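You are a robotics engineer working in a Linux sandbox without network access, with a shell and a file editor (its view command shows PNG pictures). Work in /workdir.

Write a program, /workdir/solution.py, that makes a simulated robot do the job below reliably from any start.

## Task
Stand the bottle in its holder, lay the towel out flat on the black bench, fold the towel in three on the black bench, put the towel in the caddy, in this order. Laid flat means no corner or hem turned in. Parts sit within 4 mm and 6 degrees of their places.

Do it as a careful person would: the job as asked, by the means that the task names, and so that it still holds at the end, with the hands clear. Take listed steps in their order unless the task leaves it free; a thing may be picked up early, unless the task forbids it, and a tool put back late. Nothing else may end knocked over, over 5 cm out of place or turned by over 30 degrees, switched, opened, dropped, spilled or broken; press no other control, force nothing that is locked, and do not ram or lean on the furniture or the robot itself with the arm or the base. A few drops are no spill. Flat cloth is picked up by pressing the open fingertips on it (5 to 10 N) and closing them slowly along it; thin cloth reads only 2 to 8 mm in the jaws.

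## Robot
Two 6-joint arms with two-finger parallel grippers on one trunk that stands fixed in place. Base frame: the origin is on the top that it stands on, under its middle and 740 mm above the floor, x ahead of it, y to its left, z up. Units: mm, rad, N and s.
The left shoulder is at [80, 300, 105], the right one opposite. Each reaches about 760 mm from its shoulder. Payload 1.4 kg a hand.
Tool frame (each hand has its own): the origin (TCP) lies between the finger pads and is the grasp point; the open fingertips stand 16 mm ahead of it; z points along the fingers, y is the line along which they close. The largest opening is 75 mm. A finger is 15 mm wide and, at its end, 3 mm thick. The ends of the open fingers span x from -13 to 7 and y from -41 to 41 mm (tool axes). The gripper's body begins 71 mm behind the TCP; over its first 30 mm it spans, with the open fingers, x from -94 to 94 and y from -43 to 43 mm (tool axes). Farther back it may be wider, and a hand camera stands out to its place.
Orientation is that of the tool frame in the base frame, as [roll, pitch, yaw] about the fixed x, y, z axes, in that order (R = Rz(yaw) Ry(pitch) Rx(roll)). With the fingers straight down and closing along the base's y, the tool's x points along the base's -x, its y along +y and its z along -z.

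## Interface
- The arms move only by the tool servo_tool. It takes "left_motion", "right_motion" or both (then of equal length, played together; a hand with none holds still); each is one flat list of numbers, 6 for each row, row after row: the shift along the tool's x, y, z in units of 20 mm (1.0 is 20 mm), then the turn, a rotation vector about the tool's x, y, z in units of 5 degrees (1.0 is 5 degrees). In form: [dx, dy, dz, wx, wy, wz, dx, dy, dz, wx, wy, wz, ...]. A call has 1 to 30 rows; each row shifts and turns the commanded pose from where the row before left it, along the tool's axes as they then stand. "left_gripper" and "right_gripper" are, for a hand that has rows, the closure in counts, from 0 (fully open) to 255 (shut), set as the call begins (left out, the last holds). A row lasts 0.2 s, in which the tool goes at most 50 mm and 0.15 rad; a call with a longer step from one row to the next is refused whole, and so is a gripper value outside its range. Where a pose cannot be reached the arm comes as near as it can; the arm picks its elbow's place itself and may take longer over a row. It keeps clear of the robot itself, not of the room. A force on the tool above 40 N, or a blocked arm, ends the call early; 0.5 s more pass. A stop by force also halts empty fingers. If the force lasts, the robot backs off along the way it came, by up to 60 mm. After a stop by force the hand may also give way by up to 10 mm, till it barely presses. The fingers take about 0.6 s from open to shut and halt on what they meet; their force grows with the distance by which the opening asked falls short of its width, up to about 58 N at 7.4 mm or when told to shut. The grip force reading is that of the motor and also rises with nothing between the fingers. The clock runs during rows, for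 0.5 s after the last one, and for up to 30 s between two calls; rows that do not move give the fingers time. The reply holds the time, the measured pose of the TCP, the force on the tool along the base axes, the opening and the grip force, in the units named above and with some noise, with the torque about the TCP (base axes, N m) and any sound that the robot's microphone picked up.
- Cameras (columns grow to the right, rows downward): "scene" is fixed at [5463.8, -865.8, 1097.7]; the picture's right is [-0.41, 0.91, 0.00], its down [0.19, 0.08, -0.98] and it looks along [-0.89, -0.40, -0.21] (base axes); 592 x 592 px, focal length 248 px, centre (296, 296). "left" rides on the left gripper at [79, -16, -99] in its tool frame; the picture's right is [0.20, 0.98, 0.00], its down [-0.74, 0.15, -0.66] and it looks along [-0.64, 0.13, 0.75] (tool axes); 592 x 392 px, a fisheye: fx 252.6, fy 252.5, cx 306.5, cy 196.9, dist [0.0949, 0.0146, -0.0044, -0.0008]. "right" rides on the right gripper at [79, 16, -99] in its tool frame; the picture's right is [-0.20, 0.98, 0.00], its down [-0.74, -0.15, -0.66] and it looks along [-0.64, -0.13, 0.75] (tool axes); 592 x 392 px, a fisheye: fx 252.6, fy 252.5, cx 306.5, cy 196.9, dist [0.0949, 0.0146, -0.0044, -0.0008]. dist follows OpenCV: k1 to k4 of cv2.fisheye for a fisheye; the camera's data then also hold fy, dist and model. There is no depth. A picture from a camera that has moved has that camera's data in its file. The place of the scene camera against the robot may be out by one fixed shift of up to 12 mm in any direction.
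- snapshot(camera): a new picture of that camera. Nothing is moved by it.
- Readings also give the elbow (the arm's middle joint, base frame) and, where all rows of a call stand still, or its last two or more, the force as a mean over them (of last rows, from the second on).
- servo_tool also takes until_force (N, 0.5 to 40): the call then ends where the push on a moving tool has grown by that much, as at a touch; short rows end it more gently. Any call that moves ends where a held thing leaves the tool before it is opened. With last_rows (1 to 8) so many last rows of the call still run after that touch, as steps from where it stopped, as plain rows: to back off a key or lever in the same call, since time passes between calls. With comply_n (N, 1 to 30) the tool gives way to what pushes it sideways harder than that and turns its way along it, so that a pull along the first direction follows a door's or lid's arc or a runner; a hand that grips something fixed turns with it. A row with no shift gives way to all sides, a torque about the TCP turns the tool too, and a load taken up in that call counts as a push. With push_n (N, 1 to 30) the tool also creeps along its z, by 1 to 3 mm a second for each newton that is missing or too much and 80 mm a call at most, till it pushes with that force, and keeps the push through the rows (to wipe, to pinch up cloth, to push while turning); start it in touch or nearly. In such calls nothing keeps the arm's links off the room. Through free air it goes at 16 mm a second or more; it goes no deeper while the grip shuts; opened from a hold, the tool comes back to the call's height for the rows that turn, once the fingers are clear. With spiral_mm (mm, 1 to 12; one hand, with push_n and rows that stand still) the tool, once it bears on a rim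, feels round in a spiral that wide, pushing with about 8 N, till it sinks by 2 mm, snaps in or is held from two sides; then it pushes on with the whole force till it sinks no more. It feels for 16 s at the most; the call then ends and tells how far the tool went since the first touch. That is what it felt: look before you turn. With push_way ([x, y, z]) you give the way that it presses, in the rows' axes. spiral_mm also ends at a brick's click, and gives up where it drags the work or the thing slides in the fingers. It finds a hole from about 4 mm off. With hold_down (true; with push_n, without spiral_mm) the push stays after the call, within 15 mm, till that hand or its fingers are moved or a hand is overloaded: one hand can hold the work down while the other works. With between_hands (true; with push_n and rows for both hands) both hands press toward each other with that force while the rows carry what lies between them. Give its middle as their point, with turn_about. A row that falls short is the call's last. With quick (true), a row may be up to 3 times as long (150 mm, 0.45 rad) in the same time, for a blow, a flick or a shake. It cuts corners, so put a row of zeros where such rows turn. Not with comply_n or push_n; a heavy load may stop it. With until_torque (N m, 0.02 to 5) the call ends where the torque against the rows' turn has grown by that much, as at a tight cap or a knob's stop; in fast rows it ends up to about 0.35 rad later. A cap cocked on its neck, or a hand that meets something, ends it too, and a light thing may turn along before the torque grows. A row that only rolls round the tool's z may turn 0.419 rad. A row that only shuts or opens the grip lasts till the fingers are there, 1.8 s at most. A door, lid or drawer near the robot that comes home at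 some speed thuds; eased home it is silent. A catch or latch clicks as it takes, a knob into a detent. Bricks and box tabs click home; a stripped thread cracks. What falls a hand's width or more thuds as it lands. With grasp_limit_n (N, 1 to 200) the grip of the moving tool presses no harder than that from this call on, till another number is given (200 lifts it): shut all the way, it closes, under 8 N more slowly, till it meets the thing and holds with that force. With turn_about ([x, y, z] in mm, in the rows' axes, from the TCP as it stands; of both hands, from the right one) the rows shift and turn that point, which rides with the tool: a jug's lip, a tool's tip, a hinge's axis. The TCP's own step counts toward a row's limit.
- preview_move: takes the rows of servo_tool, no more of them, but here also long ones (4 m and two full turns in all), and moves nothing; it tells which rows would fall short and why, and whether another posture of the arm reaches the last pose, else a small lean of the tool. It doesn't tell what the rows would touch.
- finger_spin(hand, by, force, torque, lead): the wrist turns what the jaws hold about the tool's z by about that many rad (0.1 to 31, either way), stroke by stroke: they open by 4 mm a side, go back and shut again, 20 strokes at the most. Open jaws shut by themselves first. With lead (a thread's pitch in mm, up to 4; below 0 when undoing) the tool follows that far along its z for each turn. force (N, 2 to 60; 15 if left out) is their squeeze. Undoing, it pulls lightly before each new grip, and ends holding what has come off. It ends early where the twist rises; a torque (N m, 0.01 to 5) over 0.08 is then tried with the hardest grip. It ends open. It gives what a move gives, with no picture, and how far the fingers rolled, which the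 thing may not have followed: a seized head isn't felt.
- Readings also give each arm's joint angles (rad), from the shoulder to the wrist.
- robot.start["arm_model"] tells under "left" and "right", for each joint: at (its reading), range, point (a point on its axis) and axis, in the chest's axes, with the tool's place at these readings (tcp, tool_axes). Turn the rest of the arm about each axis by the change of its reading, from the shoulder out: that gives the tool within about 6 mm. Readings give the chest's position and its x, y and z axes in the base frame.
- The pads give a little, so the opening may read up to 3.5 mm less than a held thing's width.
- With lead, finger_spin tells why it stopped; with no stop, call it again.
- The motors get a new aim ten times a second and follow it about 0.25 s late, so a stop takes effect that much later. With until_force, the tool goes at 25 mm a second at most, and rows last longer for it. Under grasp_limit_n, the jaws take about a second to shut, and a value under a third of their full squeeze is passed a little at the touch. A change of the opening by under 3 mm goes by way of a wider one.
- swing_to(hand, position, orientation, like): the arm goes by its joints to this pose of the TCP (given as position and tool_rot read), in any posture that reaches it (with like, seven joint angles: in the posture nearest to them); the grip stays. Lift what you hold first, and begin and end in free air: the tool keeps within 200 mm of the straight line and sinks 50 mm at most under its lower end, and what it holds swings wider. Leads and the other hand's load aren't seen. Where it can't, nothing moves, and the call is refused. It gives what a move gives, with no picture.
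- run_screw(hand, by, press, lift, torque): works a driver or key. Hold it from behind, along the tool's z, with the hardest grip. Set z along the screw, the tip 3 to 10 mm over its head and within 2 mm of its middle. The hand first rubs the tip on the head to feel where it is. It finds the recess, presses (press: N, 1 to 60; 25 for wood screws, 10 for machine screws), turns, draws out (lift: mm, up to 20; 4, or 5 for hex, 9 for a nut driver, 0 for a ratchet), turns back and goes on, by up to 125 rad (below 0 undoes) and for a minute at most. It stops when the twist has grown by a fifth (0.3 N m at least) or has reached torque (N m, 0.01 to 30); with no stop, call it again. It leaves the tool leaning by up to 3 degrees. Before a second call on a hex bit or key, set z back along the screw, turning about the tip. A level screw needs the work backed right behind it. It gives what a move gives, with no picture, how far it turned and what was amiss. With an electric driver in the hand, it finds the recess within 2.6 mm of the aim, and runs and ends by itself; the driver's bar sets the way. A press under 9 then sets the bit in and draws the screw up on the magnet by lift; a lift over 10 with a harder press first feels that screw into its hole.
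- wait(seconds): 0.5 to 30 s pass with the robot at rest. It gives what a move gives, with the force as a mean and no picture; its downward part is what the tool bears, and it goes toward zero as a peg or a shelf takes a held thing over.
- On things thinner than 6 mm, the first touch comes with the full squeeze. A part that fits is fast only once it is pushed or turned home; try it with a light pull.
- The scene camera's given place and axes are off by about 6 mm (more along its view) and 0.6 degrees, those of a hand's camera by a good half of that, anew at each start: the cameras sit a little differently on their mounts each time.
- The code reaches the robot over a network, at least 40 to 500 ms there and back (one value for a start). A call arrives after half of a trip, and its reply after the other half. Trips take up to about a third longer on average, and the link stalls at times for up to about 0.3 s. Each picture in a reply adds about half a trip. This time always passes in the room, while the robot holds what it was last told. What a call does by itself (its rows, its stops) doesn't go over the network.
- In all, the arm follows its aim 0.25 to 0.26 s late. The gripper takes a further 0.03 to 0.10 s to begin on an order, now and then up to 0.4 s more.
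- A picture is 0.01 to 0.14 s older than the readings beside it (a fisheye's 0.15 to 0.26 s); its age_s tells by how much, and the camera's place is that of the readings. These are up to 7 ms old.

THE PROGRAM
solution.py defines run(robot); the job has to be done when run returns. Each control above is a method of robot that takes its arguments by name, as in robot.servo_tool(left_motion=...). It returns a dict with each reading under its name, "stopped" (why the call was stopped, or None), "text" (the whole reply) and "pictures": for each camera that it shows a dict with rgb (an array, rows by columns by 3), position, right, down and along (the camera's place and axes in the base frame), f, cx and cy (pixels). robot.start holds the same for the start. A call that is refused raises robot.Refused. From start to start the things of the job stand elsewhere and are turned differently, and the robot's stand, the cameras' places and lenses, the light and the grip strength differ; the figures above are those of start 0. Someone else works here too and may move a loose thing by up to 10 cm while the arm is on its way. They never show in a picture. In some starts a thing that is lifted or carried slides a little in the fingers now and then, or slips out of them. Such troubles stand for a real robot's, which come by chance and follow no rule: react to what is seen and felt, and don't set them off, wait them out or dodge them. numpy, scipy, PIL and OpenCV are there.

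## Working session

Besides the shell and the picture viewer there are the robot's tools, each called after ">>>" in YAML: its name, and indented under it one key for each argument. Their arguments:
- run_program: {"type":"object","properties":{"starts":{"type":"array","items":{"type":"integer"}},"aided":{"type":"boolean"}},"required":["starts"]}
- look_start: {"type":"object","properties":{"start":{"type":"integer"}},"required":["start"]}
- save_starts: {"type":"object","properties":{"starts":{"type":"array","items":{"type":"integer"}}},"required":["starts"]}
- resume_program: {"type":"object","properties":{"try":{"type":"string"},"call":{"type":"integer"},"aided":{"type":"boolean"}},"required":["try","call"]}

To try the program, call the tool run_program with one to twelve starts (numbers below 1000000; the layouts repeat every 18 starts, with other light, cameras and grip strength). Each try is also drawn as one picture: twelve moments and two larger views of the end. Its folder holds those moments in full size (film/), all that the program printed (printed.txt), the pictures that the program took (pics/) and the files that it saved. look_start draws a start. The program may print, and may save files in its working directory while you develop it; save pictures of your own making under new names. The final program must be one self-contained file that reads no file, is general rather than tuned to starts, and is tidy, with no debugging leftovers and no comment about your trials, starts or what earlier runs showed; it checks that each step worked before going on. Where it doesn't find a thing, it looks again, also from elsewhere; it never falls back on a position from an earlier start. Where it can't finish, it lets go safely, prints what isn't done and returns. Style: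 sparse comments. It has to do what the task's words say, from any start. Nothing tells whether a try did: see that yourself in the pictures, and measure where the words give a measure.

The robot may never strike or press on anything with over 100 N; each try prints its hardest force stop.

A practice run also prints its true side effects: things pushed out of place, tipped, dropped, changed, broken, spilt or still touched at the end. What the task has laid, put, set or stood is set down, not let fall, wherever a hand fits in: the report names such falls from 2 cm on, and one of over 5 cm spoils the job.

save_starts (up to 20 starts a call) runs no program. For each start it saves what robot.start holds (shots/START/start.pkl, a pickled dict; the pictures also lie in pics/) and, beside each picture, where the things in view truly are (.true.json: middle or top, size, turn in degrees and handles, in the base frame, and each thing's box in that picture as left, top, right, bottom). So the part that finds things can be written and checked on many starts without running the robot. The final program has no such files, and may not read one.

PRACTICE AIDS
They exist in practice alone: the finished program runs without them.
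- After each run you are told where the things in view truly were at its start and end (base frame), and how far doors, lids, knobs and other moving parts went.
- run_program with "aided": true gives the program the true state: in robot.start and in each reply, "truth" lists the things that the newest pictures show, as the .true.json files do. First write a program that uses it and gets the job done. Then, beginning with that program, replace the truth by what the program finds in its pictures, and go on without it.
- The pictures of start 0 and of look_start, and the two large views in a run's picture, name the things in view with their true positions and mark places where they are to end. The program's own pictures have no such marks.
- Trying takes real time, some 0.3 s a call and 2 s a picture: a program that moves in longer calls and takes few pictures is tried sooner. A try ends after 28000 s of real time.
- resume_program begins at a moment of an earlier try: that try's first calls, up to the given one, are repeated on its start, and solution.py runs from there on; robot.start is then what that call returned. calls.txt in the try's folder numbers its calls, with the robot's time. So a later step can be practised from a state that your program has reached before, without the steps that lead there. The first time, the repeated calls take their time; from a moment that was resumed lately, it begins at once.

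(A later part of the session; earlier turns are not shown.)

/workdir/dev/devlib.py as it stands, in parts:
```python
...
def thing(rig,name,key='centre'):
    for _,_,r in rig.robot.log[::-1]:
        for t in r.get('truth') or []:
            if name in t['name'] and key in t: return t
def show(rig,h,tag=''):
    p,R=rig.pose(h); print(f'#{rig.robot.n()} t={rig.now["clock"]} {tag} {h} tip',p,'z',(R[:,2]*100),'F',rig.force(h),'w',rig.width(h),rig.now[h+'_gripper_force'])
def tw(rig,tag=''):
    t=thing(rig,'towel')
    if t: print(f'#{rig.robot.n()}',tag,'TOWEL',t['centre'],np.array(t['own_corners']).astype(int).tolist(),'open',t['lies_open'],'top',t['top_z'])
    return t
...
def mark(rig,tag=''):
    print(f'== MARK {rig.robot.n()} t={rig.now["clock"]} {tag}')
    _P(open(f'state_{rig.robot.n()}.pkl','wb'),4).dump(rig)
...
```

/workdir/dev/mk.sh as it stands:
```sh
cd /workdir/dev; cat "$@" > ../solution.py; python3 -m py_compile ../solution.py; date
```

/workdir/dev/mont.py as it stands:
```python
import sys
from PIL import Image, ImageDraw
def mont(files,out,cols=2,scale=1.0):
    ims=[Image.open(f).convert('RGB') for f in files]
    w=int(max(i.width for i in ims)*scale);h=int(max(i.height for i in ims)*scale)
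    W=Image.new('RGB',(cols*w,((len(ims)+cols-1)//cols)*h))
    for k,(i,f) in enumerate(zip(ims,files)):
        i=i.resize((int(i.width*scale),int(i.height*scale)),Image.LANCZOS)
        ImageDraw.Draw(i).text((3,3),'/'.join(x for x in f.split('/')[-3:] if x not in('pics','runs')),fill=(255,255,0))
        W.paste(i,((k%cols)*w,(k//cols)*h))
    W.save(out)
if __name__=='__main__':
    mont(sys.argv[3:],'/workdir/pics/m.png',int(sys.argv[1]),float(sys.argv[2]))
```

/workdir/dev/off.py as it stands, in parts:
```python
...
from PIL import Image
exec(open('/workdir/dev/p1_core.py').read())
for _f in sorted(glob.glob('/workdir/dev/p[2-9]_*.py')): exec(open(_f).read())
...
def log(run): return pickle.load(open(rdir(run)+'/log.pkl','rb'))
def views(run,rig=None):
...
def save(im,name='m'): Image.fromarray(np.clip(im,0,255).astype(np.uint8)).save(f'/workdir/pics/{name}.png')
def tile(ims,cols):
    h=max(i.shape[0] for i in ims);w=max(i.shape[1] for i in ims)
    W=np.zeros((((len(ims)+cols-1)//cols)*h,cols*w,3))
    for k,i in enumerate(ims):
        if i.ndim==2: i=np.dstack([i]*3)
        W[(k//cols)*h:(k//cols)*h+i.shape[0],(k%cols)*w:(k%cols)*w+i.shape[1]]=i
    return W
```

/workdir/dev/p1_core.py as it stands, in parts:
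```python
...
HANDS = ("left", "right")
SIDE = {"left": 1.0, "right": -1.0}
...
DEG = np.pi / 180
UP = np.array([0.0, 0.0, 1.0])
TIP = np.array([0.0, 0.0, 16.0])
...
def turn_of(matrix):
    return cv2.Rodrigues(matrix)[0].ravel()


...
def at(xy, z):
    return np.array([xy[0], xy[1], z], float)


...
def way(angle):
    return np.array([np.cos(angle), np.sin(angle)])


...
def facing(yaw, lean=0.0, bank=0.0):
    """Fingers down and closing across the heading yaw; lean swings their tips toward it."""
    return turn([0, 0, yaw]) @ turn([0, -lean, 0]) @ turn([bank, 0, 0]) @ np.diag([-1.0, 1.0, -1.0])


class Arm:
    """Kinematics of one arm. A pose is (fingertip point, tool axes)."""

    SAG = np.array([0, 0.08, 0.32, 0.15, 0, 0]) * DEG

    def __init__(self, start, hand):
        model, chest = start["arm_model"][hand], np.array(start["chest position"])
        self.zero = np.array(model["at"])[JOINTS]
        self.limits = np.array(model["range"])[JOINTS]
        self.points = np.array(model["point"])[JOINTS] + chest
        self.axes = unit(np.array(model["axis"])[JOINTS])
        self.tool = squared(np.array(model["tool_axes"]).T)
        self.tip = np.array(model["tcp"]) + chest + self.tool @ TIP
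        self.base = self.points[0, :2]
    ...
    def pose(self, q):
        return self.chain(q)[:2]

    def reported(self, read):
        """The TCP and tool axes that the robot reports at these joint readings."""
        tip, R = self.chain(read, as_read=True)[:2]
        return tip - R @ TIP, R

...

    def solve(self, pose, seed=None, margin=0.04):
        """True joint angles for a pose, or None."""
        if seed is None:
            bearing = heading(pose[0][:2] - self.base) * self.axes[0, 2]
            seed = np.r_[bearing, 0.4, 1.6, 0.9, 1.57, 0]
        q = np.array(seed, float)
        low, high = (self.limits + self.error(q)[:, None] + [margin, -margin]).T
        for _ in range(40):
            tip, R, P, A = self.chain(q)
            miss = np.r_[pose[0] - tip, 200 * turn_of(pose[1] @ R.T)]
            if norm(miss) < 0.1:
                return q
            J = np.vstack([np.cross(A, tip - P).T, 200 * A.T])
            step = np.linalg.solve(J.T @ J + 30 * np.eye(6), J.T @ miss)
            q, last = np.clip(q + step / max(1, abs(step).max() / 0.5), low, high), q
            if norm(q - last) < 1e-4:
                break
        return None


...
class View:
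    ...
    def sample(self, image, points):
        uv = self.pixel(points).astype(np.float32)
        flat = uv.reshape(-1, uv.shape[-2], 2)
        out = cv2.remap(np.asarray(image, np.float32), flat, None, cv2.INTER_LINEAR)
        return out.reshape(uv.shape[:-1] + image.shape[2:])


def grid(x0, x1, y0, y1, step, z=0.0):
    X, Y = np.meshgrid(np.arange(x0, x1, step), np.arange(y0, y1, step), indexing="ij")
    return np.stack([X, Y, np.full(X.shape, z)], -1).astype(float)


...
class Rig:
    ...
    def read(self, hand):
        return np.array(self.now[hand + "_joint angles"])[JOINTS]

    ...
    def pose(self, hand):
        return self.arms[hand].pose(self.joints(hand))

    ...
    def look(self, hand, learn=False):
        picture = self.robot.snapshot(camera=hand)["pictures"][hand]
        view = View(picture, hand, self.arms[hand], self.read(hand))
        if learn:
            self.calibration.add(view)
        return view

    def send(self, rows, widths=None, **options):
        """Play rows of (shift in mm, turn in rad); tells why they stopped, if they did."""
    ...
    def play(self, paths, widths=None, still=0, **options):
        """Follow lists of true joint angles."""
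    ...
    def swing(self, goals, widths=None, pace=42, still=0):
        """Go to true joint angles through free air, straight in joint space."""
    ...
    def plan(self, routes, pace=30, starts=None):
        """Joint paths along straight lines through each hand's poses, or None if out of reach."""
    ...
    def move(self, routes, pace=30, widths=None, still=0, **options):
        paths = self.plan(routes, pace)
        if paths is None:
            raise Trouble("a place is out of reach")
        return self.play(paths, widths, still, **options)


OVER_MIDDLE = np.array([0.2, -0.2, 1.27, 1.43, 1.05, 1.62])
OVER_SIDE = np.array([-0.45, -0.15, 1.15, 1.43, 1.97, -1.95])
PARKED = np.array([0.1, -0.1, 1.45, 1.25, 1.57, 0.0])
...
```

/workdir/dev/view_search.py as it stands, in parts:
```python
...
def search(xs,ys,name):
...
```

```bash
cd /workdir/dev; python3 - <<'EOF'
s=open('p1_core.py').read()
s=s.replace('''    SAG = np.array([0, 0.08, 0.32, 0.15, 0, 0]) * DEG
''','''    SAG = np.array([0, 0.08, 0.32, 0.15, 0, 0]) * DEG
    STIFFNESS = np.array([80, 80, 80, 10, 10, 10]) * 1000.0
''')
s=s.replace('''    def solve(self, pose, seed=None''','''    def pushing(self, q, force):
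        """The aim for the soft joints that makes the fingertips push with this force at q."""
        tip, _, P, A = self.chain(q)
        return q + np.cross(A, tip - P) @ force / self.STIFFNESS

    def solve(self, pose, seed=None''')
open('p1_core.py','w').write(s)
EOF
cat > exp.py <<'EOF'
def pinch(rig,poses,opening=40,newtons=7,rows=8):
    paths=rig.plan({h:[(at(p,-1),R)] for h,(p,R) in poses.items()},15)
    for h in paths: paths[h]+= [rig.arms[h].pushing(paths[h][-1],-UP*newtons)]
    rig.play(paths,still=2)
    for h in poses: show(rig,h,'pressed')
    rig.send({h:[[0]*6]*rows for h in poses},{h:0 for h in poses})
    for h in poses: show(rig,h,'shut')
def hover(rig,poses,z=70,opening=40):
    rig.swing({h:rig.arms[h].solve((at(p,z),R)) for h,(p,R) in poses.items()},{h:opening for h in poses},still=1)
def both(x,half,z,lean,y=0,toe=0):
    return {h:[(np.array([x,y+SIDE[h]*half,z],float),facing(-SIDE[h]*toe*DEG,lean*DEG))] for h in HANDS}
def chain(*rs): return {h:sum([r[h] for r in rs],[]) for h in rs[0]}
def top(rig,h='left'):
    o=[x for x in HANDS if x!=h][0]
    rig.swing({h:OVER_MIDDLE,o:PARKED},{h:75,o:75},still=2); rig.look(h); tw(rig,'top')
EOF
cat > t6.py <<'EOF'
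RESUME=('007_start11',19)
def go(rig):
    P={'left':((207,100),facing(0)),'right':((215,-30),facing(0))}
    hover(rig,P); 
    for h in HANDS: show(rig,h,'hover')
    pinch(rig,P); rig.look('left'); tw(rig)
    rig.move(both(220,80,50,0,35)); mark(rig)
    for half in (100,115,125,135,142):
        rig.move(both(240,half,60,0,20),still=3); rig.look('left'); tw(rig,f'half {half}')
        for h in HANDS: show(rig,h)
    mark(rig)
EOF
sh mk.sh p1_core.py devlib.py exp.py t6.py
```

```text
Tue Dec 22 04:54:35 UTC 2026
```

>>> resume_program:
  try: "007_start11"
  call: 19
  aided: true

```text
start 11: the program ran to its end; ended at 46 s after 15 calls; force stops 0; side effects: none; picture: runs/012_start11/film.png
truly, at the start (base frame, mm): towel middle [300.0, 84.0, 14.0], its own corners [[340.0, 62.0, 1.0], [380.0, 117.0, 1.0], [195.0, 112.0, 1.0], [205.0, -46.0, 1.0]], 36% lying open; black bench top [125.0, 300.0, 0.0], turned 90.0 degrees; caddy top [265.0, 600.0, 4.0], turned 90.0 degrees; caddy middle [265.0, 630.0, 21.0], turned 90.0 degrees
truly, at the end (base frame, mm): towel middle [300.0, 84.0, 14.0], its own corners [[340.0, 62.0, 1.0], [380.0, 117.0, 1.0], [195.0, 112.0, 1.0], [205.0, -46.0, 1.0]], 36% lying open; black bench top [125.0, 300.0, 0.0], turned 90.0 degrees; caddy top [265.0, 600.0, 4.0], turned 90.0 degrees
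uld meet the other arm; short by 10.0 mm and 0.0 rad)
   [short] 21 right hand out of reach, approached as far as the arm can: row 1 (row 1: the arm would meet the other arm; short by 8.0 mm and 0.0 rad)
#21 t=34.9 pressed left tip [206.  100.6  73. ] z [   0.7   -0.6 -100. ] F [ 0.2 -0.5  1.6] w 39.8 0.1
#21 t=34.9 pressed right tip [242.3 -45.1  86. ] z [  4.4   5.2 -99.8] F [-0.4 -1.5  1. ] w 40.2 0.0
#22 t=37.4 shut left tip [206.4 100.9  73. ] z [   0.7   -0.6 -100. ] F [0.1 0.3 1.4] w 0.1 46.3
#22 t=37.4 shut right tip [242.3 -45.2  85.4] z [  4.3   5.1 -99.8] F [ 0.6 -0.5  0.7] w 0.0 46.6
#23  TOWEL [300.0, 84.0, 14.0] [[340, 62, 1], [380, 117, 1], [195, 112, 1], [205, -46, 1]] open 0.36 top 49.0
   [short] 24 right hand out of reach, approached as far as the arm can: row 1 (row 1: the arm would meet the other arm; short by 21.0 mm and 0.035 rad)
== MARK 24 t=38.3 
#26 half 100 TOWEL [300.0, 84.0, 14.0] [[340, 62, 1], [380, 117, 1], [195, 112, 1], [205, -46, 1]] open 0.36 top 49.0
#26 t=39.9  left tip [238.3 121.6  55.3] z [  -0.6    1.  -100. ] F [-1.1  0.8 -0.7] w 0.1 45.9
#26 t=39.9  right tip [237.1 -79.   56.6] z [  -1.    -1.3 -100. ] F [ 0.3  1.8 -0.2] w 0.0 46.5
#28 half 115 TOWEL [300.0, 84.0, 14.0] [[340, 62, 1], [380, 117, 1], [195, 112, 1], [205, -46, 1]] open 0.36 top 49.0
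#28 t=41.4  left tip [239.3 134.5  54. ] z [  -1.     1.2 -100. ] F [ 2.4 -2.5 -0.8] w 0.1 46.0
#28 t=41.4  right tip [237.8 -93.3  55.9] z [  -1.4   -1.6 -100. ] F [1.8 2.6 0.9] w 0.0 46.3
#30 half 125 TOWEL [300.0, 84.0, 14.0] [[340, 62, 1], [380, 117, 1], [195, 112, 1], [205, -46, 1]] open 0.36 top 49.0
#30 t=42.9  left tip [239.7 144.7  53.5] z [  -1.1    1.1 -100. ] F [ 2.8 -2.6  0.4] w 0.1 46.4
#30 t=42.9  right tip [ 237.9 -102.9   56.4] z [  -1.4   -1.5 -100. ] F [2.3 2.4 0.1] w 0.0 46.1
#32 half 135 TOWEL [300.0, 84.0, 14.0] [[340, 62, 1], [380, 117, 1], [195, 112, 1], [205, -46, 1]] open 0.36 top 49.0
#32 t=44.4  left tip [238.7 154.4  54. ] z [  -0.9    1.3 -100. ] F [ 2.3 -2.3  1.2] w 0.1 46.0
#32 t=44.4  right tip [ 238.6 -113.2   56.6] z [  -1.3   -1.4 -100. ] F [2.9 2.9 1. ] w 0.0 45.8
#34 half 142 TOWEL [300.0, 84.0, 14.0] [[340, 62, 1], [380, 117, 1], [195, 112, 1], [205, -46, 1]] open 0.36 top 49.0
#34 t=45.9  left tip [239.8 161.6  54.9] z [  -0.6    1.  -100. ] F [ 2.1 -2.2 -0.6] w 0.1 46.4
#34 t=45.9  right tip [ 238.8 -120.2   56.4] z [  -1.3   -1.3 -100. ] F [2.7 2.6 0.5] w 0.0 46.6
== MARK 34 t=45.9 
== MARK 34 t=45.9 end
real time in calls 22
```

```bash
cd /workdir/dev; cat >> exp.py <<'EOF'
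def preview(rig,routes):
    kw={}
    for h,route in routes.items():
        poses=[rig.arms[h].reported(rig.sent[h])]
        for p,R in route: poses.append((p-R@TIP,R))
        kw[h+'_motion']=np.ravel([np.r_[Ra.T@(b-a)/20,turn_of(Ra.T@Rb)/(5*DEG)] for (a,Ra),(b,Rb) in zip(poses,poses[1:])]).tolist()
    return rig.robot._r.preview_move(**kw)
EOF
cat > t7.py <<'EOF'
RESUME=('007_start11',19)
def go(rig):
    halves=list(range(150,10,-5))
    r=preview(rig,chain(*[both(250,s,60,0) for s in halves])); print({k:v for k,v in r.items() if k!='text'}); print(r['text'])
    r=preview(rig,{'left':[(np.array([x,300,60.]),facing(0)) for x in range(300,100,-10)]}); print(r['text'])
EOF
sh mk.sh p1_core.py devlib.py exp.py t7.py
```

```text
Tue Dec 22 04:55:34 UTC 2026
```

>>> resume_program:
  try: "007_start11"
  call: 19
  aided: true

```text
start 11: the program ran to its end; ended at 32 s after 2 calls; force stops 0; side effects: none; picture: runs/013_start11/film.png
truly, at the start (base frame, mm): towel middle [300.0, 84.0, 14.0], its own corners [[340.0, 62.0, 1.0], [380.0, 117.0, 1.0], [195.0, 112.0, 1.0], [205.0, -46.0, 1.0]], 36% lying open; black bench top [125.0, 300.0, 0.0], turned 90.0 degrees; caddy top [265.0, 600.0, 4.0], turned 90.0 degrees; caddy middle [265.0, 630.0, 21.0], turned 90.0 degrees
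truly, at the end (base frame, mm): lens cleaner bottle middle [37.0, -118.0, 53.0], turned -120.0 degrees; towel middle [300.0, 84.0, 14.0], its own corners [[340.0, 62.0, 1.0], [380.0, 117.0, 1.0], [195.0, 112.0, 1.0], [205.0, -46.0, 1.0]], 36% lying open; black bench top [125.0, 300.0, 0.0], turned 90.0 degrees; caddy top [265.0, 600.0, 4.0], turned 90.0 degrees
{'stopped': None, 'every row is in reach': '', 'truth': [{'name': 'lens cleaner bottle', 'centre': [37.0, -118.0, 53.0], 'size': [42.0, 42.0, 106.0], 'yaw': -120.0, 'tilt': 0, 'foot_top_z': [0.0, 106.0]}, {'name': 'towel', 'centre': [300.0, 84.0, 14.0], 'corners': [[383.0, 62.0, 6.0], [378.0, 146.0, 11.0], [189.0, 130.0, 17.0], [205.0, -46.0, 1.0]], 'top_z': 49.0, 'own_corners': [[340.0, 62.0, 1.0], [380.0, 117.0, 1.0], [195.0, 112.0, 1.0], [205.0, -46.0, 1.0]], 'lies_open': 0.36}, {'name': 'black bench', 'top': [125.0, 300.0, 0.0], 'size': [1280.0, 700.0], 'yaw': 90.0}, {'name': 'caddy', 'top': [265.0, 600.0, 4.0], 'size': [153.0, 344.0], 'yaw': 90.0}], 'pictures': {}}
every row is in reach
left hand would fall short: row 13, 14, 15, 16, 17, 18, 19, 20 (row 13: the arm would meet the robot's body; short by 8.0 mm and 0.0 rad; no clear posture reaches the last pose from here)
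== MARK 19 t=30.4 end
real time in calls 0
```

```bash
cd /workdir/dev; cat > t7.py <<'EOF'
RESUME=('007_start11',19)
import re
def first(r):
    m=re.search(r'short: row (\d+).*?\(row \d+: ([^;]*);',r['text']); return (int(m.group(1))-1,m.group(2)) if m else (None,'')
def go(rig):
    h='left'; b=rig.arms[h].base
    print('own base, bearing -45')
    for z in (0,80):
      for lean in (0,15,30):
        out=[]
        for off in (-90,-60,-30,0,30,60,90):
            rs=list(range(300,60,-10)); R=facing((-45+off)*DEG,lean*DEG)
            i,why=first(preview(rig,{h:[(at(b+way(-45*DEG)*300,80),facing(-45*DEG))]+[(at(b+way(-45*DEG)*r,z),R) for r in rs]}))
            out.append(f'{off}:{rs[i-1] if i else i} {why[-12:]}')
        print(z,lean,out)
    print('mast: y=120,80,40,0 x falling')
    rig.swing({'right':OVER_SIDE*[-1,1,1,1,1,1]})
    for y in (160,120,80,40,0,-40,-80):
        out=[]
        for yaw in (0,-45,-90,-135):
            xs=list(range(250,-30,-10)); R=facing(yaw*DEG)
            i,why=first(preview(rig,{h:[(at((300,100),60),R)]+[(at((x,y),0),R) for x in xs]}))
            out.append(f'{yaw}:{xs[i-1] if i else i} {why[-12:]}')
        print(y,out)
    for x,toe,lean,z in ((250,0,0,20),(250,30,0,20),(250,90,0,20),(250,-30,0,20),(250,45,25,20),(250,80,30,20),(120,0,0,20),(400,0,0,20),(330,0,50,300),(330,30,50,300)):
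        q=rig.arms['right'].solve((at((x,-100),z+60),facing(toe*DEG,lean*DEG+(10*DEG if z>100 else 0))))
        if q is None: print('no',x,toe); continue
        rig.swing({'right':q})
        ys=list(range(200,-90,-10)); R=facing(-toe*DEG,lean*DEG+(10*DEG if z>100 else 0))
        i,why=first(preview(rig,{h:[(at((x,y),z+60),R) for y in ys]}))
        print('x',x,'toe',toe,'lean',lean,'blocked at spacing',ys[i]+100 if i is not None else None,why)
EOF
sh mk.sh p1_core.py devlib.py exp.py t7.py
```

```text
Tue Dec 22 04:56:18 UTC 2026
```

>>> resume_program:
  try: "007_start11"
  call: 19
  aided: true

```text
start 11: the program ran to its end; ended at 68 s after 91 calls; force stops 0; side effects: none; picture: runs/014_start11/film.png
truly, at the start (base frame, mm): towel middle [300.0, 84.0, 14.0], its own corners [[340.0, 62.0, 1.0], [380.0, 117.0, 1.0], [195.0, 112.0, 1.0], [205.0, -46.0, 1.0]], 36% lying open; black bench top [125.0, 300.0, 0.0], turned 90.0 degrees; caddy top [265.0, 600.0, 4.0], turned 90.0 degrees; caddy middle [265.0, 630.0, 21.0], turned 90.0 degrees
truly, at the end (base frame, mm): lens cleaner bottle middle [37.0, -118.0, 53.0], turned -120.0 degrees; towel middle [300.0, 84.0, 14.0], its own corners [[340.0, 62.0, 1.0], [380.0, 117.0, 1.0], [195.0, 112.0, 1.0], [205.0, -46.0, 1.0]], 36% lying open; black bench top [125.0, 300.0, 0.0], turned 90.0 degrees; caddy top [265.0, 600.0, 4.0], turned 90.0 degrees
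ing -45
0 0 ["-90:140 robot's body", "-60:130 robot's body", "-30:150 robot's body", "0:160 robot's body", "30:100 robot's body", "60:110 robot's body", "90:120 robot's body"]
0 15 ["-90:140 robot's body", "-60:130 robot's body", "-30:170 robot's body", "0:190 robot's body", "30:110 robot's body", "60:120 robot's body", "90:140 robot's body"]
0 30 ["-90:120 robot's body", "-60:130 robot's body", "-30:150 robot's body", "0:220 robot's body", "30:190 robot's body", "60:130 robot's body", "90:150 robot's body"]
80 0 ["-90:110 robot's body", "-60:100 robot's body", "-30:90 robot's body", "0:100 robot's body", "30:80 robot's body", "60:100 robot's body", "90:110 robot's body"]
80 15 ["-90:110 robot's body", "-60:110 robot's body", "-30:120 robot's body", "0:150 robot's body", "30:90 robot's body", "60:110 robot's body", "90:110 robot's body"]
80 30 ['-90:110 he shoulder)', "-60:120 robot's body", "-30:150 robot's body", "0:200 robot's body", "30:100 robot's body", "60:120 robot's body", '90:110 he shoulder)']
mast: y=120,80,40,0 x falling
160 ["0:100 robot's body", "-45:60 robot's body", "-90:130 robot's body", "-135:130 robot's body"]
120 ['0:None ', "-45:20 robot's body", "-90:70 robot's body", "-135:60 robot's body"]
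80 ["0:40 robot's body", "-45:60 robot's body", "-90:90 robot's body", "-135:90 robot's body"]
40 ["0:100 robot's body", "-45:90 robot's body", "-90:100 robot's body", "-135:130 robot's body"]
0 ["0:100 robot's body", "-45:80 robot's body", "-90:100 robot's body", "-135:130 robot's body"]
-40 ["0:50 robot's body", "-45:90 robot's body", "-90:90 robot's body", "-135:100 robot's body"]
-80 ["0:50 robot's body", "-45:80 robot's body", "-90:40 robot's body", "-135:70 robot's body"]
x 250 toe 0 lean 0 blocked at spacing 150 the arm would meet the other arm
x 250 toe 30 lean 0 blocked at spacing 200 the arm would meet the other arm
x 250 toe 90 lean 0 blocked at spacing 260 the arm would meet the other arm
x 250 toe -30 lean 0 blocked at spacing 100 the arm would meet the other arm
x 250 toe 45 lean 25 blocked at spacing 100 the arm would meet the other arm
x 250 toe 80 lean 30 blocked at spacing 40 the arm would meet the other arm
x 120 toe 0 lean 0 blocked at spacing 180 the arm would meet the other arm
x 400 toe 0 lean 0 blocked at spacing 130 joint 4 at its end (1 is at the shoulder)
x 330 toe 0 lean 50 blocked at spacing 150 the arm would meet the other arm
x 330 toe 30 lean 50 blocked at spacing None 
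== MARK 30 t=67.9 end
real time in calls 25
```

```bash
cd /workdir/dev; cat > t6.py <<'EOF'
RESUME=('007_start11',19)
def go(rig):
    P={'right':((215,-30),facing(0))}
    hover(rig,P); pinch(rig,P)
    rig.move({'right':[(at((215,-50),25),facing(0)),(at((215,-110),25),facing(0))]}); rig.look('right'); t=tw(rig)
    c=np.array(t['own_corners'][2])[:2]
    P={'left':(c+[12,-14],facing(0))}
    hover(rig,P); pinch(rig,P); rig.look('left'); tw(rig); mark(rig)
    for half in (105,120,130,138,145):
        rig.move(both(230,half,60,0,0),still=3); rig.look('left'); tw(rig,f'half {half}')
        for h in HANDS: show(rig,h)
        mark(rig)
EOF
sh mk.sh p1_core.py devlib.py exp.py t6.py
```

```text
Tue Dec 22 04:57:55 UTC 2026
```

>>> resume_program:
  try: "007_start11"
  call: 19
  aided: true

```text
start 11: the program ran to its end; ended at 56 s after 19 calls; force stops 0; side effects: care towel is still touched; picture: runs/015_start11/film.png
truly, at the start (base frame, mm): towel middle [300.0, 84.0, 14.0], its own corners [[340.0, 62.0, 1.0], [380.0, 117.0, 1.0], [195.0, 112.0, 1.0], [205.0, -46.0, 1.0]], 36% lying open; black bench top [125.0, 300.0, 0.0], turned 90.0 degrees; caddy top [265.0, 600.0, 4.0], turned 90.0 degrees; caddy middle [265.0, 630.0, 21.0], turned 90.0 degrees
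truly, at the end (base frame, mm): towel middle [293.0, 30.0, 29.0], its own corners [[336.0, 27.0, 1.0], [374.0, 94.0, 1.0], [238.0, 122.0, 88.0], [228.0, -125.0, 62.0]], 39% lying open; black bench top [125.0, 300.0, 0.0], turned 90.0 degrees; caddy top [265.0, 600.0, 4.0], turned 90.0 degrees
#21 t=36.4 pressed right tip [216.  -29.    0.9] z [   0.6    0.3 -100. ] F [0.5 0.2 7.9] w 39.8 0.0
#22 t=38.9 shut right tip [216.9 -26.6   0.8] z [   0.9    1.4 -100. ] F [ 0.  -0.6  8.2] w 1.9 60.0
#24  TOWEL [276.0, 35.0, 14.0] [[339, 36, 1], [369, 106, 1], [161, 137, 8], [205, -111, 26]] open 0.5 top 55.0
#26 t=45.4 pressed left tip [174.2 124.5  -0.5] z [   0.3    0.5 -100. ] F [ 1.3 -0.4  7.6] w 40.0 0.0
#27 t=48.0 shut left tip [175.1 121.3  -0.6] z [   0.6   -0.8 -100. ] F [-0.3 -0.8  5.7] w 2.4 60.3
#28  TOWEL [276.0, 40.0, 14.0] [[339, 35, 1], [369, 106, 1], [178, 119, 26], [205, -111, 26]] open 0.47 top 51.0
== MARK 28 t=48.0 
#30 half 105 TOWEL [288.0, 34.0, 25.0] [[339, 35, 1], [369, 106, 1], [231, 100, 88], [219, -107, 61]] open 0.37 top 88.0
#30 t=50.1  left tip [228.1 104.4  61. ] z [   0.1   -0.3 -100. ] F [-2.1  2.3 -0.6] w 2.4 60.1
#30 t=50.1  right tip [ 228.2 -104.9   59.5] z [  -0.2    0.5 -100. ] F [-2.4 -1.9 -1.7] w 1.9 59.8
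== MARK 30 t=50.1 
#32 half 120 TOWEL [290.0, 31.0, 27.0] [[338, 33, 1], [369, 102, 1], [233, 114, 86], [220, -120, 60]] open 0.4 top 86.0
#32 t=51.6  left tip [229.4 117.6  58.7] z [  -0.7    0.3 -100. ] F [ 1.9 -2.4  0.8] w 2.4 59.8
#32 t=51.6  right tip [ 229.8 -118.3   58.3] z [  -0.6    0.1 -100. ] F [1.5 2.5 0.1] w 1.9 59.8
== MARK 32 t=51.6 
#34 half 130 TOWEL [290.0, 29.0, 28.0] [[336, 27, 1], [374, 94, 1], [235, 119, 88], [223, -124, 60]] open 0.39 top 88.0
#34 t=53.1  left tip [231.7 123.5  60.4] z [  -0.2   -1.7 -100. ] F [ 1.5 -4.1  0.6] w 2.4 60.2
#34 t=53.1  right tip [ 232.3 -123.3   58.6] z [   0.3    2.  -100. ] F [2.4 3.6 0.1] w 1.9 60.8
== MARK 34 t=53.1 
#36 half 138 TOWEL [292.0, 29.0, 28.0] [[336, 27, 1], [374, 94, 1], [237, 120, 88], [226, -125, 61]] open 0.39 top 88.0
#36 t=54.6  left tip [233.  125.1  61. ] z [  0.5  -4.4 -99.9] F [ 1.5 -5.8  1.2] w 2.4 59.8
#36 t=54.6  right tip [ 235.  -125.1   60.4] z [  1.3   4.1 -99.9] F [2.1 4.4 0.9] w 1.9 59.9
== MARK 36 t=54.6 
#38 half 145 TOWEL [293.0, 30.0, 29.0] [[336, 27, 1], [374, 94, 1], [238, 122, 88], [228, -125, 62]] open 0.39 top 88.0
#38 t=56.1  left tip [234.2 126.7  60.9] z [  1.   -6.3 -99.8] F [ 2.2 -5.7  1.3] w 2.4 60.3
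#38 t=56.1  right tip [ 237.4 -125.9   61. ] z [  2.    6.4 -99.8] F [3.4 6.8 1.3] w 1.9 60.3
== MARK 38 t=56.1 
== MARK 38 t=56.1 end
real time in calls 98
```

```bash
cd /workdir/dev; cat > t6.py <<'EOF'
RESUME=('015_start11',34)
def go(rig):
    s=126
    rig.move(chain(both(330,s,180,25),both(420,s,330,52)),still=4); rig.look('left'); tw(rig,'hang'); mark(rig)
    for h in HANDS: show(rig,h)
    rig.move(chain(both(380,s,230,35),both(250,s,90,8),both(150,s,12,0)),still=2); rig.look('left'); tw(rig,'laid'); mark(rig)
    for h in HANDS: show(rig,h)
    rig.send({h:[[0]*6]*3 for h in HANDS},{h:45 for h in HANDS}); rig.look('left'); tw(rig,'open')
    rig.move(both(150,s+10,80,0)); top(rig)
EOF
sh mk.sh p1_core.py devlib.py exp.py t6.py
```

```text
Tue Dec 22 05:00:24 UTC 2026
```

>>> resume_program:
  try: "015_start11"
  call: 34
  aided: true

```text
start 11: the program ran to its end; ended at 69 s after 9 calls; force stops 0; side effects: none; picture: runs/016_start11/film.png
truly, at the start (base frame, mm): towel middle [300.0, 84.0, 14.0], its own corners [[340.0, 62.0, 1.0], [380.0, 117.0, 1.0], [195.0, 112.0, 1.0], [205.0, -46.0, 1.0]], 36% lying open; black bench top [125.0, 300.0, 0.0], turned 90.0 degrees; caddy top [265.0, 600.0, 4.0], turned 90.0 degrees; caddy middle [265.0, 630.0, 21.0], turned 90.0 degrees
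truly, at the end (base frame, mm): lens cleaner bottle middle [37.0, -118.0, 53.0], turned -120.0 degrees; towel middle [270.0, 8.0, 2.0], its own corners [[425.0, -129.0, 3.0], [400.0, 157.0, 1.0], [131.0, 141.0, 13.0], [137.0, -139.0, 1.0]], 95% lying open; black bench top [125.0, 300.0, 0.0], turned 90.0 degrees; caddy top [265.0, 600.0, 4.0], turned 90.0 degrees
#36 hang TOWEL [448.0, 11.0, 244.0] [[474, -111, 103], [501, 127, 139], [403, 118, 339], [413, -124, 315]] open 0.2 top 354.0
== MARK 36 t=58.4 
#36 t=58.4  left tip [418.  123.7 330.9] z [ 78.5  -1.  -61.9] F [-0.7  0.9 -0.9] w 2.4 60.0
#36 t=58.4  right tip [ 419.1 -120.2  329.4] z [ 78.4   2.  -62.1] F [-2.6 -1.7 -3.9] w 2.1 60.5
#38 laid TOWEL [271.0, 8.0, 4.0] [[425, -129, 3], [400, 157, 1], [156, 120, 40], [145, -122, 14]] open 0.92 top 40.0
== MARK 38 t=62.7 
#38 t=62.7  left tip [152.2 122.5  12.9] z [   0.2   -0.8 -100. ] F [ 1.4 -2.4  0.1] w 2.4 60.3
#38 t=62.7  right tip [ 153.4 -121.1   13.3] z [   0.5    1.2 -100. ] F [2.  2.7 0.6] w 2.1 60.0
#40 open TOWEL [270.0, 8.0, 2.0] [[425, -129, 3], [400, 157, 1], [131, 141, 13], [137, -139, 1]] open 0.95 top 21.0
#43 top TOWEL [270.0, 8.0, 2.0] [[425, -129, 3], [400, 157, 1], [131, 141, 13], [137, -139, 1]] open 0.95 top 21.0
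== MARK 43 t=69.3 end
real time in calls 53
```

```bash
cd /workdir; python3 dev/mont.py 2 1.4 $(ls runs/016_start11/pics/0*.png | grep -v scene| tail -4)
```

```text
(no output)
```

View /workdir/pics/m.png

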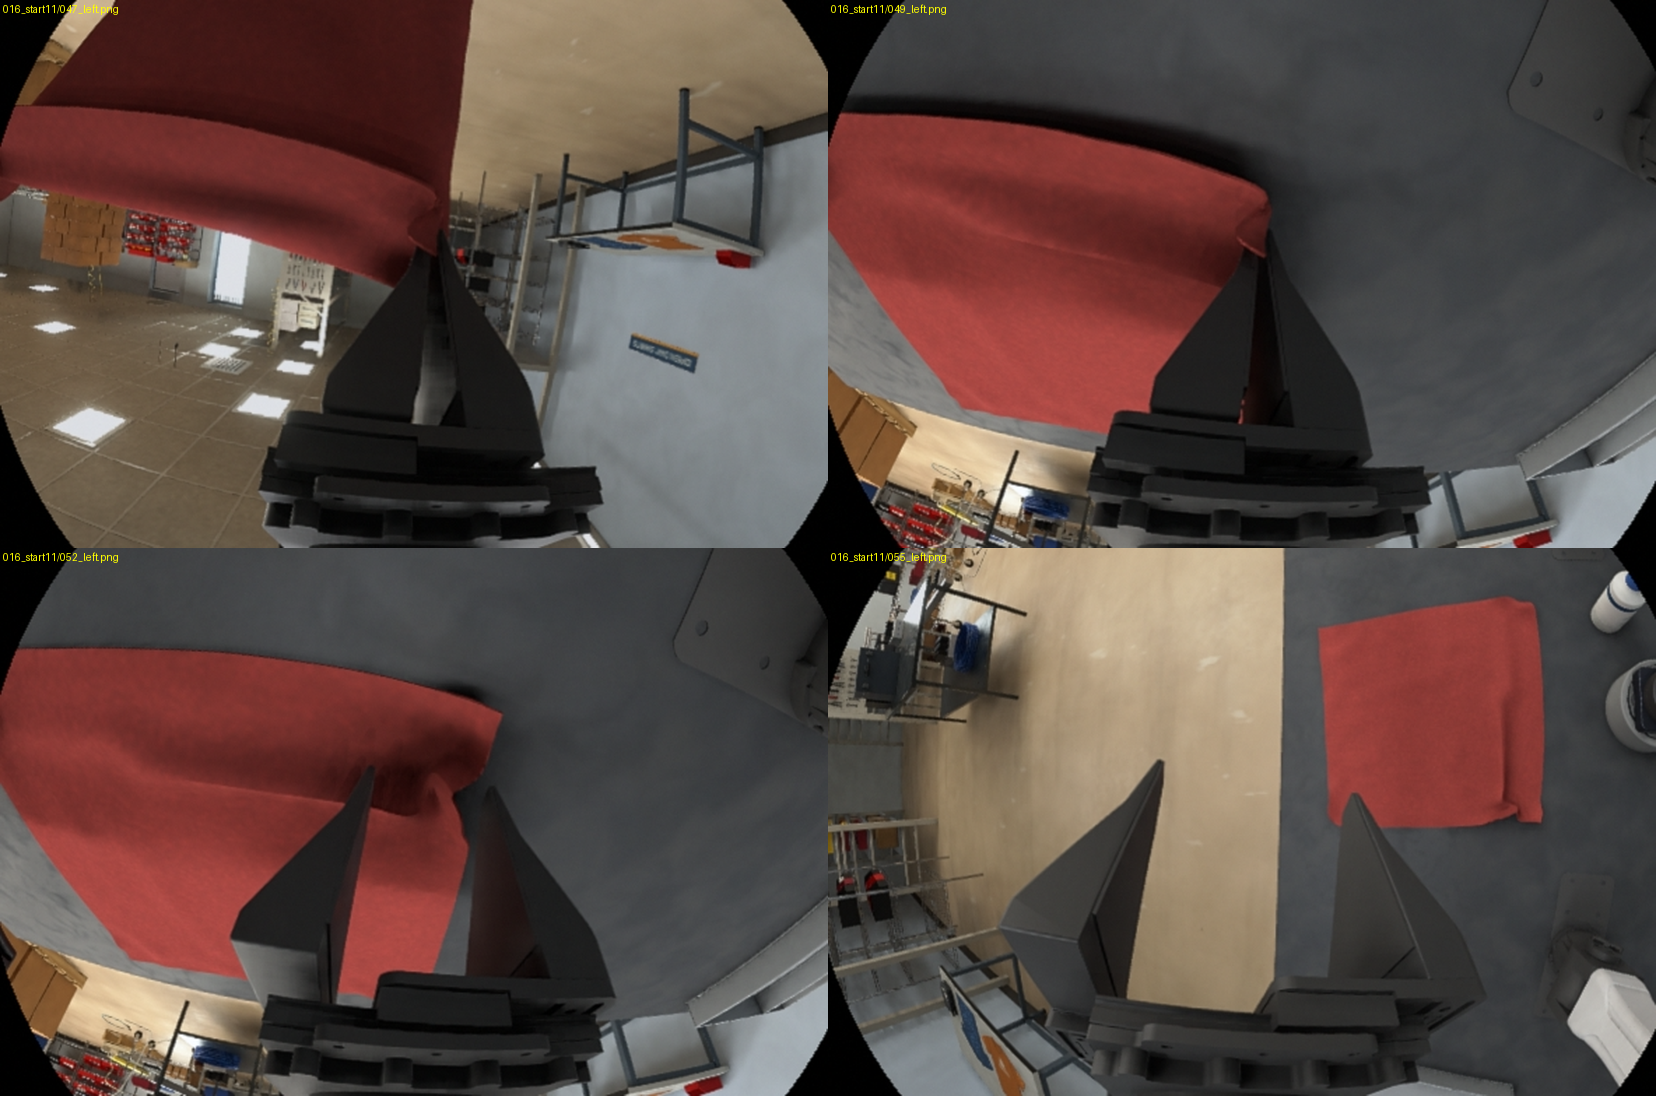

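```bash
cd /workdir/dev; cat >> exp.py <<'EOF'
def drag(rig,poses,shifts,newtons=3):
    paths=rig.plan({h:[(at(p,0),R)] for h,(p,R) in poses.items()},15)
    ends={h:paths[h][-1] for h in paths}
    slide=rig.plan({h:[(at(np.array(p)+shifts[h],0),R)] for h,(p,R) in poses.items()},6,ends)
    for h in paths: paths[h]+= [rig.arms[h].pushing(q,-UP*newtons) for q in [ends[h]]*2+slide[h]]
    rig.play(paths,still=2)
    for h in poses: show(rig,h,'dragged')
    rig.move({h:[(at(rig.pose(h)[0],50),R)] for h,(p,R) in poses.items()})
def corners(rig): return np.array(thing(rig,'towel')['own_corners'])
EOF
cat > t6.py <<'EOF'
RESUME=('016_start11',43)
def go(rig):
    P={'left':((143,130),facing(0)),'right':((149,-127),facing(0))}
    rig.swing({'left':PARKED})
    hover(rig,P,50,0); drag(rig,P,{'left':[-28,8],'right':[-22,-8]}); rig.look('left'); rig.look('right'); tw(rig)
    top(rig,'right')
EOF
sh mk.sh p1_core.py devlib.py exp.py t6.py
```

```text
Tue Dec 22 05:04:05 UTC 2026
```

>>> resume_program:
  try: "016_start11"
  call: 43
  aided: true

```text
start 11: the program ran to its end; ended at 85 s after 8 calls; force stops 0; side effects: none; picture: runs/017_start11/film.png
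truly, at the start (base frame, mm): towel middle [300.0, 84.0, 14.0], its own corners [[340.0, 62.0, 1.0], [380.0, 117.0, 1.0], [195.0, 112.0, 1.0], [205.0, -46.0, 1.0]], 36% lying open; black bench top [125.0, 300.0, 0.0], turned 90.0 degrees; caddy top [265.0, 600.0, 4.0], turned 90.0 degrees; caddy middle [265.0, 630.0, 21.0], turned 90.0 degrees
truly, at the end (base frame, mm): lens cleaner bottle middle [37.0, -118.0, 53.0], turned -120.0 degrees; towel middle [253.0, 9.0, 2.0], its own corners [[409.0, -129.0, 3.0], [385.0, 157.0, 1.0], [114.0, 147.0, 7.0], [117.0, -145.0, 1.0]], 96% lying open; black bench top [125.0, 300.0, 0.0], turned 90.0 degrees; caddy top [265.0, 600.0, 4.0], turned 90.0 degrees
#46 t=80.0 dragged left tip [120.9 132.6   1.2] z [   2.    -1.4 -100. ] F [ 4.  -2.4  3.8] w 0.1 44.9
#46 t=80.0 dragged right tip [ 133.1 -129.2    2.4] z [   1.6    2.2 -100. ] F [3.1 1.6 6.7] w 0.2 44.4
#49  TOWEL [253.0, 9.0, 2.0] [[409, -129, 3], [385, 157, 1], [114, 147, 7], [117, -145, 1]] open 0.96 top 16.0
#51 top TOWEL [253.0, 9.0, 2.0] [[409, -129, 3], [385, 157, 1], [114, 147, 7], [117, -145, 1]] open 0.96 top 16.0
== MARK 51 t=84.8 end
real time in calls 23
```

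```bash
cd /workdir; cat > dev/last.sh <<'EOF'
# last.sh N COLS SCALE [run]
cd /workdir; r=${4:-$(ls runs | sort | tail -1)}; python3 dev/mont.py $2 $3 $(ls runs/$r/pics/*.png | grep -v scene | tail -$1); echo $r
EOF
sh dev/last.sh 3 3 1.0
```

```text
017_start11
```

View /workdir/pics/m.png

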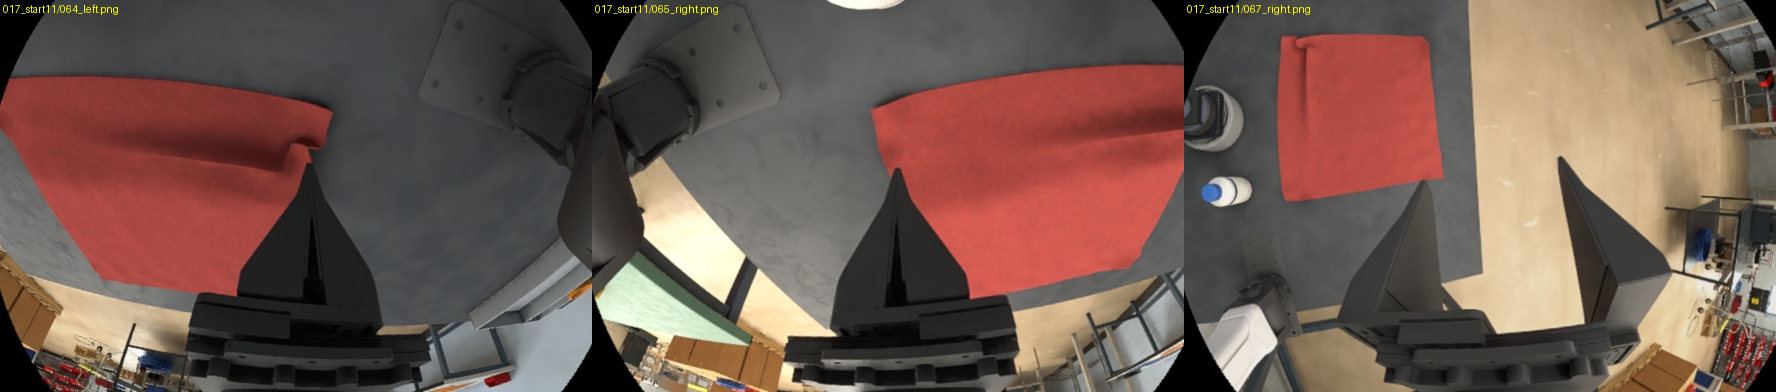

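```bash
cd /workdir/dev; cat >> off.py <<'EOF'
def topdown(v,x0=60,x1=480,y0=-230,y1=230,step=0.5,z=1.0,truth=True):
    G=grid(x0,x1,y0,y1,step,z); im=np.ascontiguousarray(v.sample(v.rgb,G)[::-1,::-1]).clip(0,255).astype(np.uint8)
    px=lambda p:(int((y1-step-p[1])/step),int((x1-step-p[0])/step))
    for t in (getattr(v,'truth',None) or []) if truth else []:
        for c in t.get('own_corners',[]): cv2.circle(im,px(c),3,(0,255,0),1)
    return im
EOF
python3 - <<'EOF'
from off import *
V=views('017_start11'); W=views('016_start11')
save(tile([topdown(V[-1]),topdown(W[-1])],2))
EOF
```

```text
(no output)
```

View /workdir/pics/m.png

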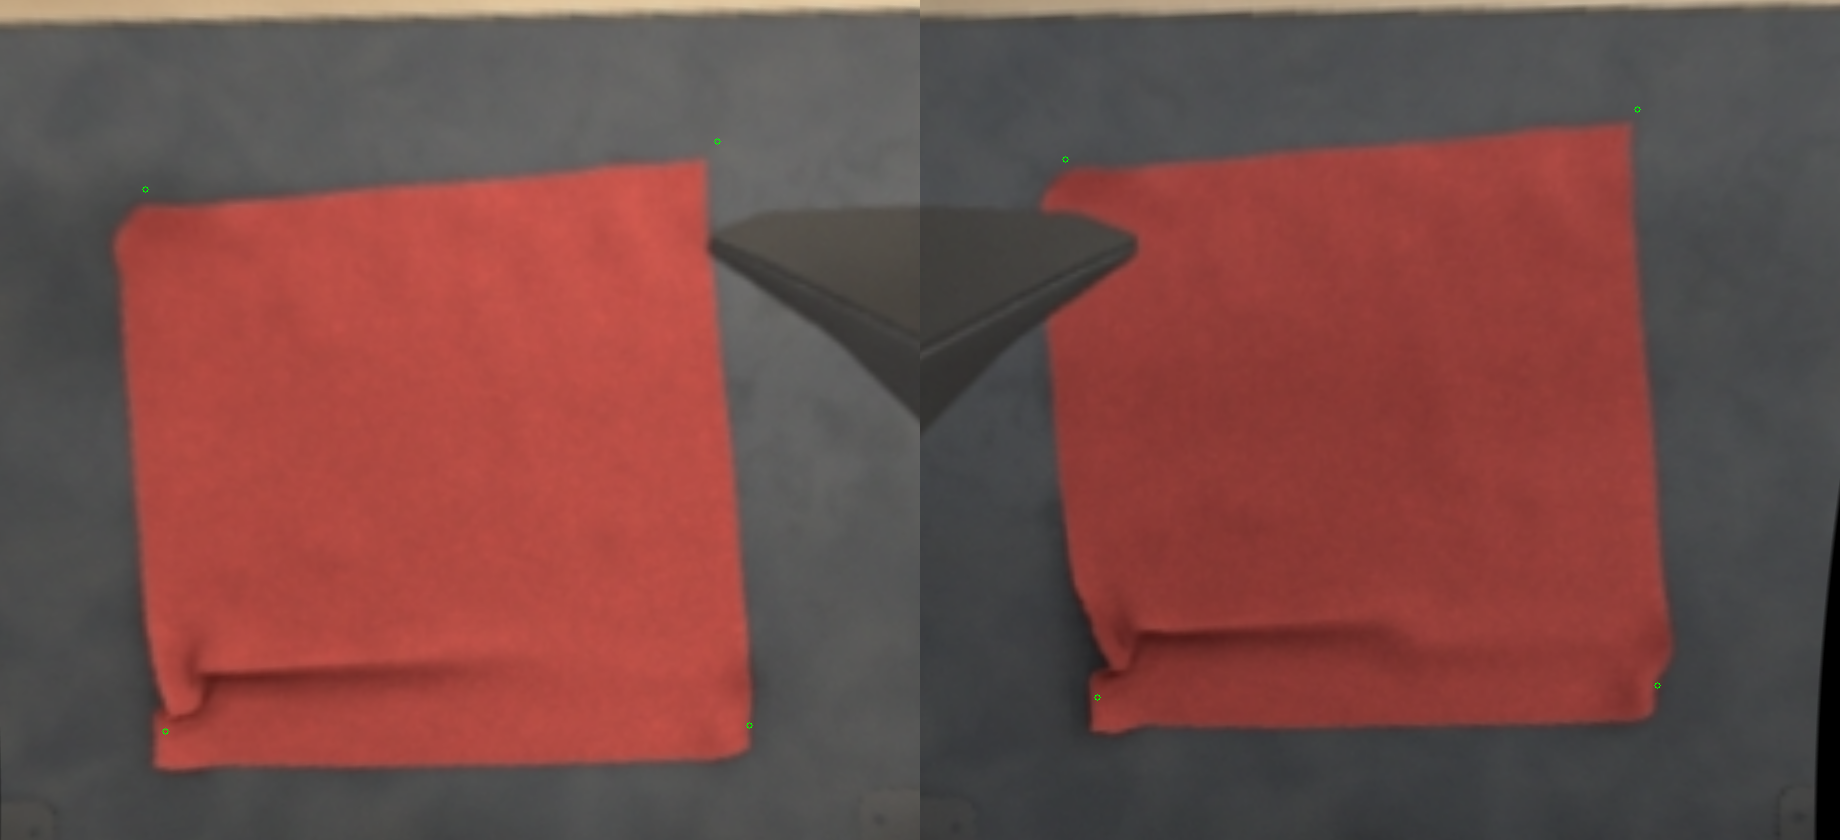

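```bash
cd /workdir/dev; python3 - <<'EOF'
from off import *
for n,k,r in log('016_start11'):
    t=[t for t in r.get('truth') or [] if t['name']=='towel']
    print(n,r.get('clock'),t and t[0]['own_corners'])
EOF
cat > t6.py <<'EOF'
RESUME=('016_start11',36)
def go(rig):
    s=126
    for i in range(4): rig.send({'left':[]}); rig.look('left'); tw(rig,'hang')
    for x,z,l in ((440,290,45),(430,270,42),(410,250,38),(380,235,35),(350,220,30),(320,190,25),(280,150,15),(230,90,5),(180,40,0),(150,15,0)):
        rig.move(both(x,s,z,l)); rig.look('left'); tw(rig,f'{x} {z}')
EOF
sh mk.sh p1_core.py devlib.py exp.py t6.py
```

```text
start 53.2 [[336.0, 27.0, 1.0], [374.0, 94.0, 1.0], [235.0, 119.0, 88.0], [223.0, -124.0, 60.0]]
servo_tool 58.4 [[463.0, -111.0, 102.0], [499.0, 127.0, 139.0], [403.0, 118.0, 339.0], [413.0, -124.0, 315.0]]
snapshot None [[474.0, -111.0, 103.0], [501.0, 127.0, 139.0], [403.0, 118.0, 339.0], [413.0, -124.0, 315.0]]
servo_tool 62.7 [[425.0, -129.0, 3.0], [400.0, 157.0, 1.0], [156.0, 120.0, 40.0], [145.0, -122.0, 14.0]]
snapshot None [[425.0, -129.0, 3.0], [400.0, 157.0, 1.0], [156.0, 120.0, 40.0], [145.0, -122.0, 14.0]]
servo_tool 64.5 [[425.0, -129.0, 3.0], [400.0, 157.0, 1.0], [131.0, 141.0, 13.0], [137.0, -139.0, 1.0]]
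snapshot None [[425.0, -129.0, 3.0], [400.0, 157.0, 1.0], [131.0, 141.0, 13.0], [137.0, -139.0, 1.0]]
servo_tool 65.7 [[425.0, -129.0, 3.0], [400.0, 157.0, 1.0], [131.0, 141.0, 13.0], [137.0, -139.0, 1.0]]
servo_tool 69.3 [[425.0, -129.0, 3.0], [400.0, 157.0, 1.0], [131.0, 141.0, 13.0], [137.0, -139.0, 1.0]]
snapshot None [[425.0, -129.0, 3.0], [400.0, 157.0, 1.0], [131.0, 141.0, 13.0], [137.0, -139.0, 1.0]]
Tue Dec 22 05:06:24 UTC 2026
```

>>> resume_program:
  try: "016_start11"
  call: 36
  aided: true

```text
start 11: the program ran to its end; ended at 75 s after 28 calls; force stops 0; side effects: care towel is still touched; picture: runs/018_start11/film.png
truly, at the start (base frame, mm): towel middle [300.0, 84.0, 14.0], its own corners [[340.0, 62.0, 1.0], [380.0, 117.0, 1.0], [195.0, 112.0, 1.0], [205.0, -46.0, 1.0]], 36% lying open; black bench top [125.0, 300.0, 0.0], turned 90.0 degrees; caddy top [265.0, 600.0, 4.0], turned 90.0 degrees; caddy middle [265.0, 630.0, 21.0], turned 90.0 degrees
truly, at the end (base frame, mm): lens cleaner bottle middle [37.0, -118.0, 53.0], turned -120.0 degrees; towel middle [267.0, 11.0, 5.0], its own corners [[424.0, -121.0, 4.0], [390.0, 163.0, 1.0], [156.0, 120.0, 43.0], [143.0, -122.0, 15.0]], 91% lying open; black bench top [125.0, 300.0, 0.0], turned 90.0 degrees; caddy top [265.0, 600.0, 4.0], turned 90.0 degrees
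#38 hang TOWEL [446.0, 11.0, 244.0] [[463, -112, 103], [497, 124, 138], [403, 118, 339], [413, -124, 315]] open 0.18 top 354.0
#40 hang TOWEL [445.0, 11.0, 244.0] [[462, -112, 103], [489, 127, 136], [403, 118, 339], [413, -124, 315]] open 0.18 top 354.0
#42 hang TOWEL [446.0, 11.0, 244.0] [[463, -112, 103], [496, 125, 138], [403, 118, 339], [413, -124, 315]] open 0.18 top 354.0
#44 hang TOWEL [446.0, 11.0, 244.0] [[463, -112, 103], [492, 127, 137], [403, 118, 339], [413, -124, 315]] open 0.18 top 354.0
#46 440 290 TOWEL [471.0, 9.0, 204.0] [[497, -114, 63], [525, 129, 98], [426, 116, 302], [433, -125, 279]] open 0.21 top 313.0
#48 430 270 TOWEL [459.0, 10.0, 177.0] [[477, -114, 37], [508, 131, 68], [420, 117, 278], [425, -125, 256]] open 0.18 top 287.0
#50 410 250 TOWEL [437.0, 11.0, 159.0] [[445, -112, 14], [477, 124, 48], [403, 118, 263], [407, -125, 237]] open 0.17 top 270.0
#52 380 235 TOWEL [415.0, 12.0, 144.0] [[428, -108, 3], [473, 127, 38], [373, 118, 250], [375, -124, 223]] open 0.21 top 255.0
#54 350 220 TOWEL [385.0, 12.0, 130.0] [[424, -105, 1], [428, 140, 20], [346, 118, 238], [345, -125, 211]] open 0.24 top 240.0
#56 320 190 TOWEL [358.0, 14.0, 102.0] [[428, -105, 1], [401, 151, 1], [314, 119, 209], [315, -123, 183]] open 0.34 top 209.0
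#58 280 150 TOWEL [331.0, 14.0, 69.0] [[443, -103, 3], [391, 160, 1], [279, 120, 174], [274, -123, 147]] open 0.48 top 174.0
#60 230 90 TOWEL [300.0, 15.0, 32.0] [[440, -105, 4], [387, 168, 1], [233, 120, 118], [225, -124, 89]] open 0.65 top 118.0
#62 180 40 TOWEL [280.0, 15.0, 11.0] [[439, -105, 4], [387, 168, 1], [187, 121, 68], [175, -122, 40]] open 0.82 top 68.0
#64 150 15 TOWEL [267.0, 11.0, 5.0] [[424, -121, 4], [390, 163, 1], [156, 120, 43], [144, -122, 15]] open 0.91 top 43.0
== MARK 64 t=75.0 end
real time in calls 69
```

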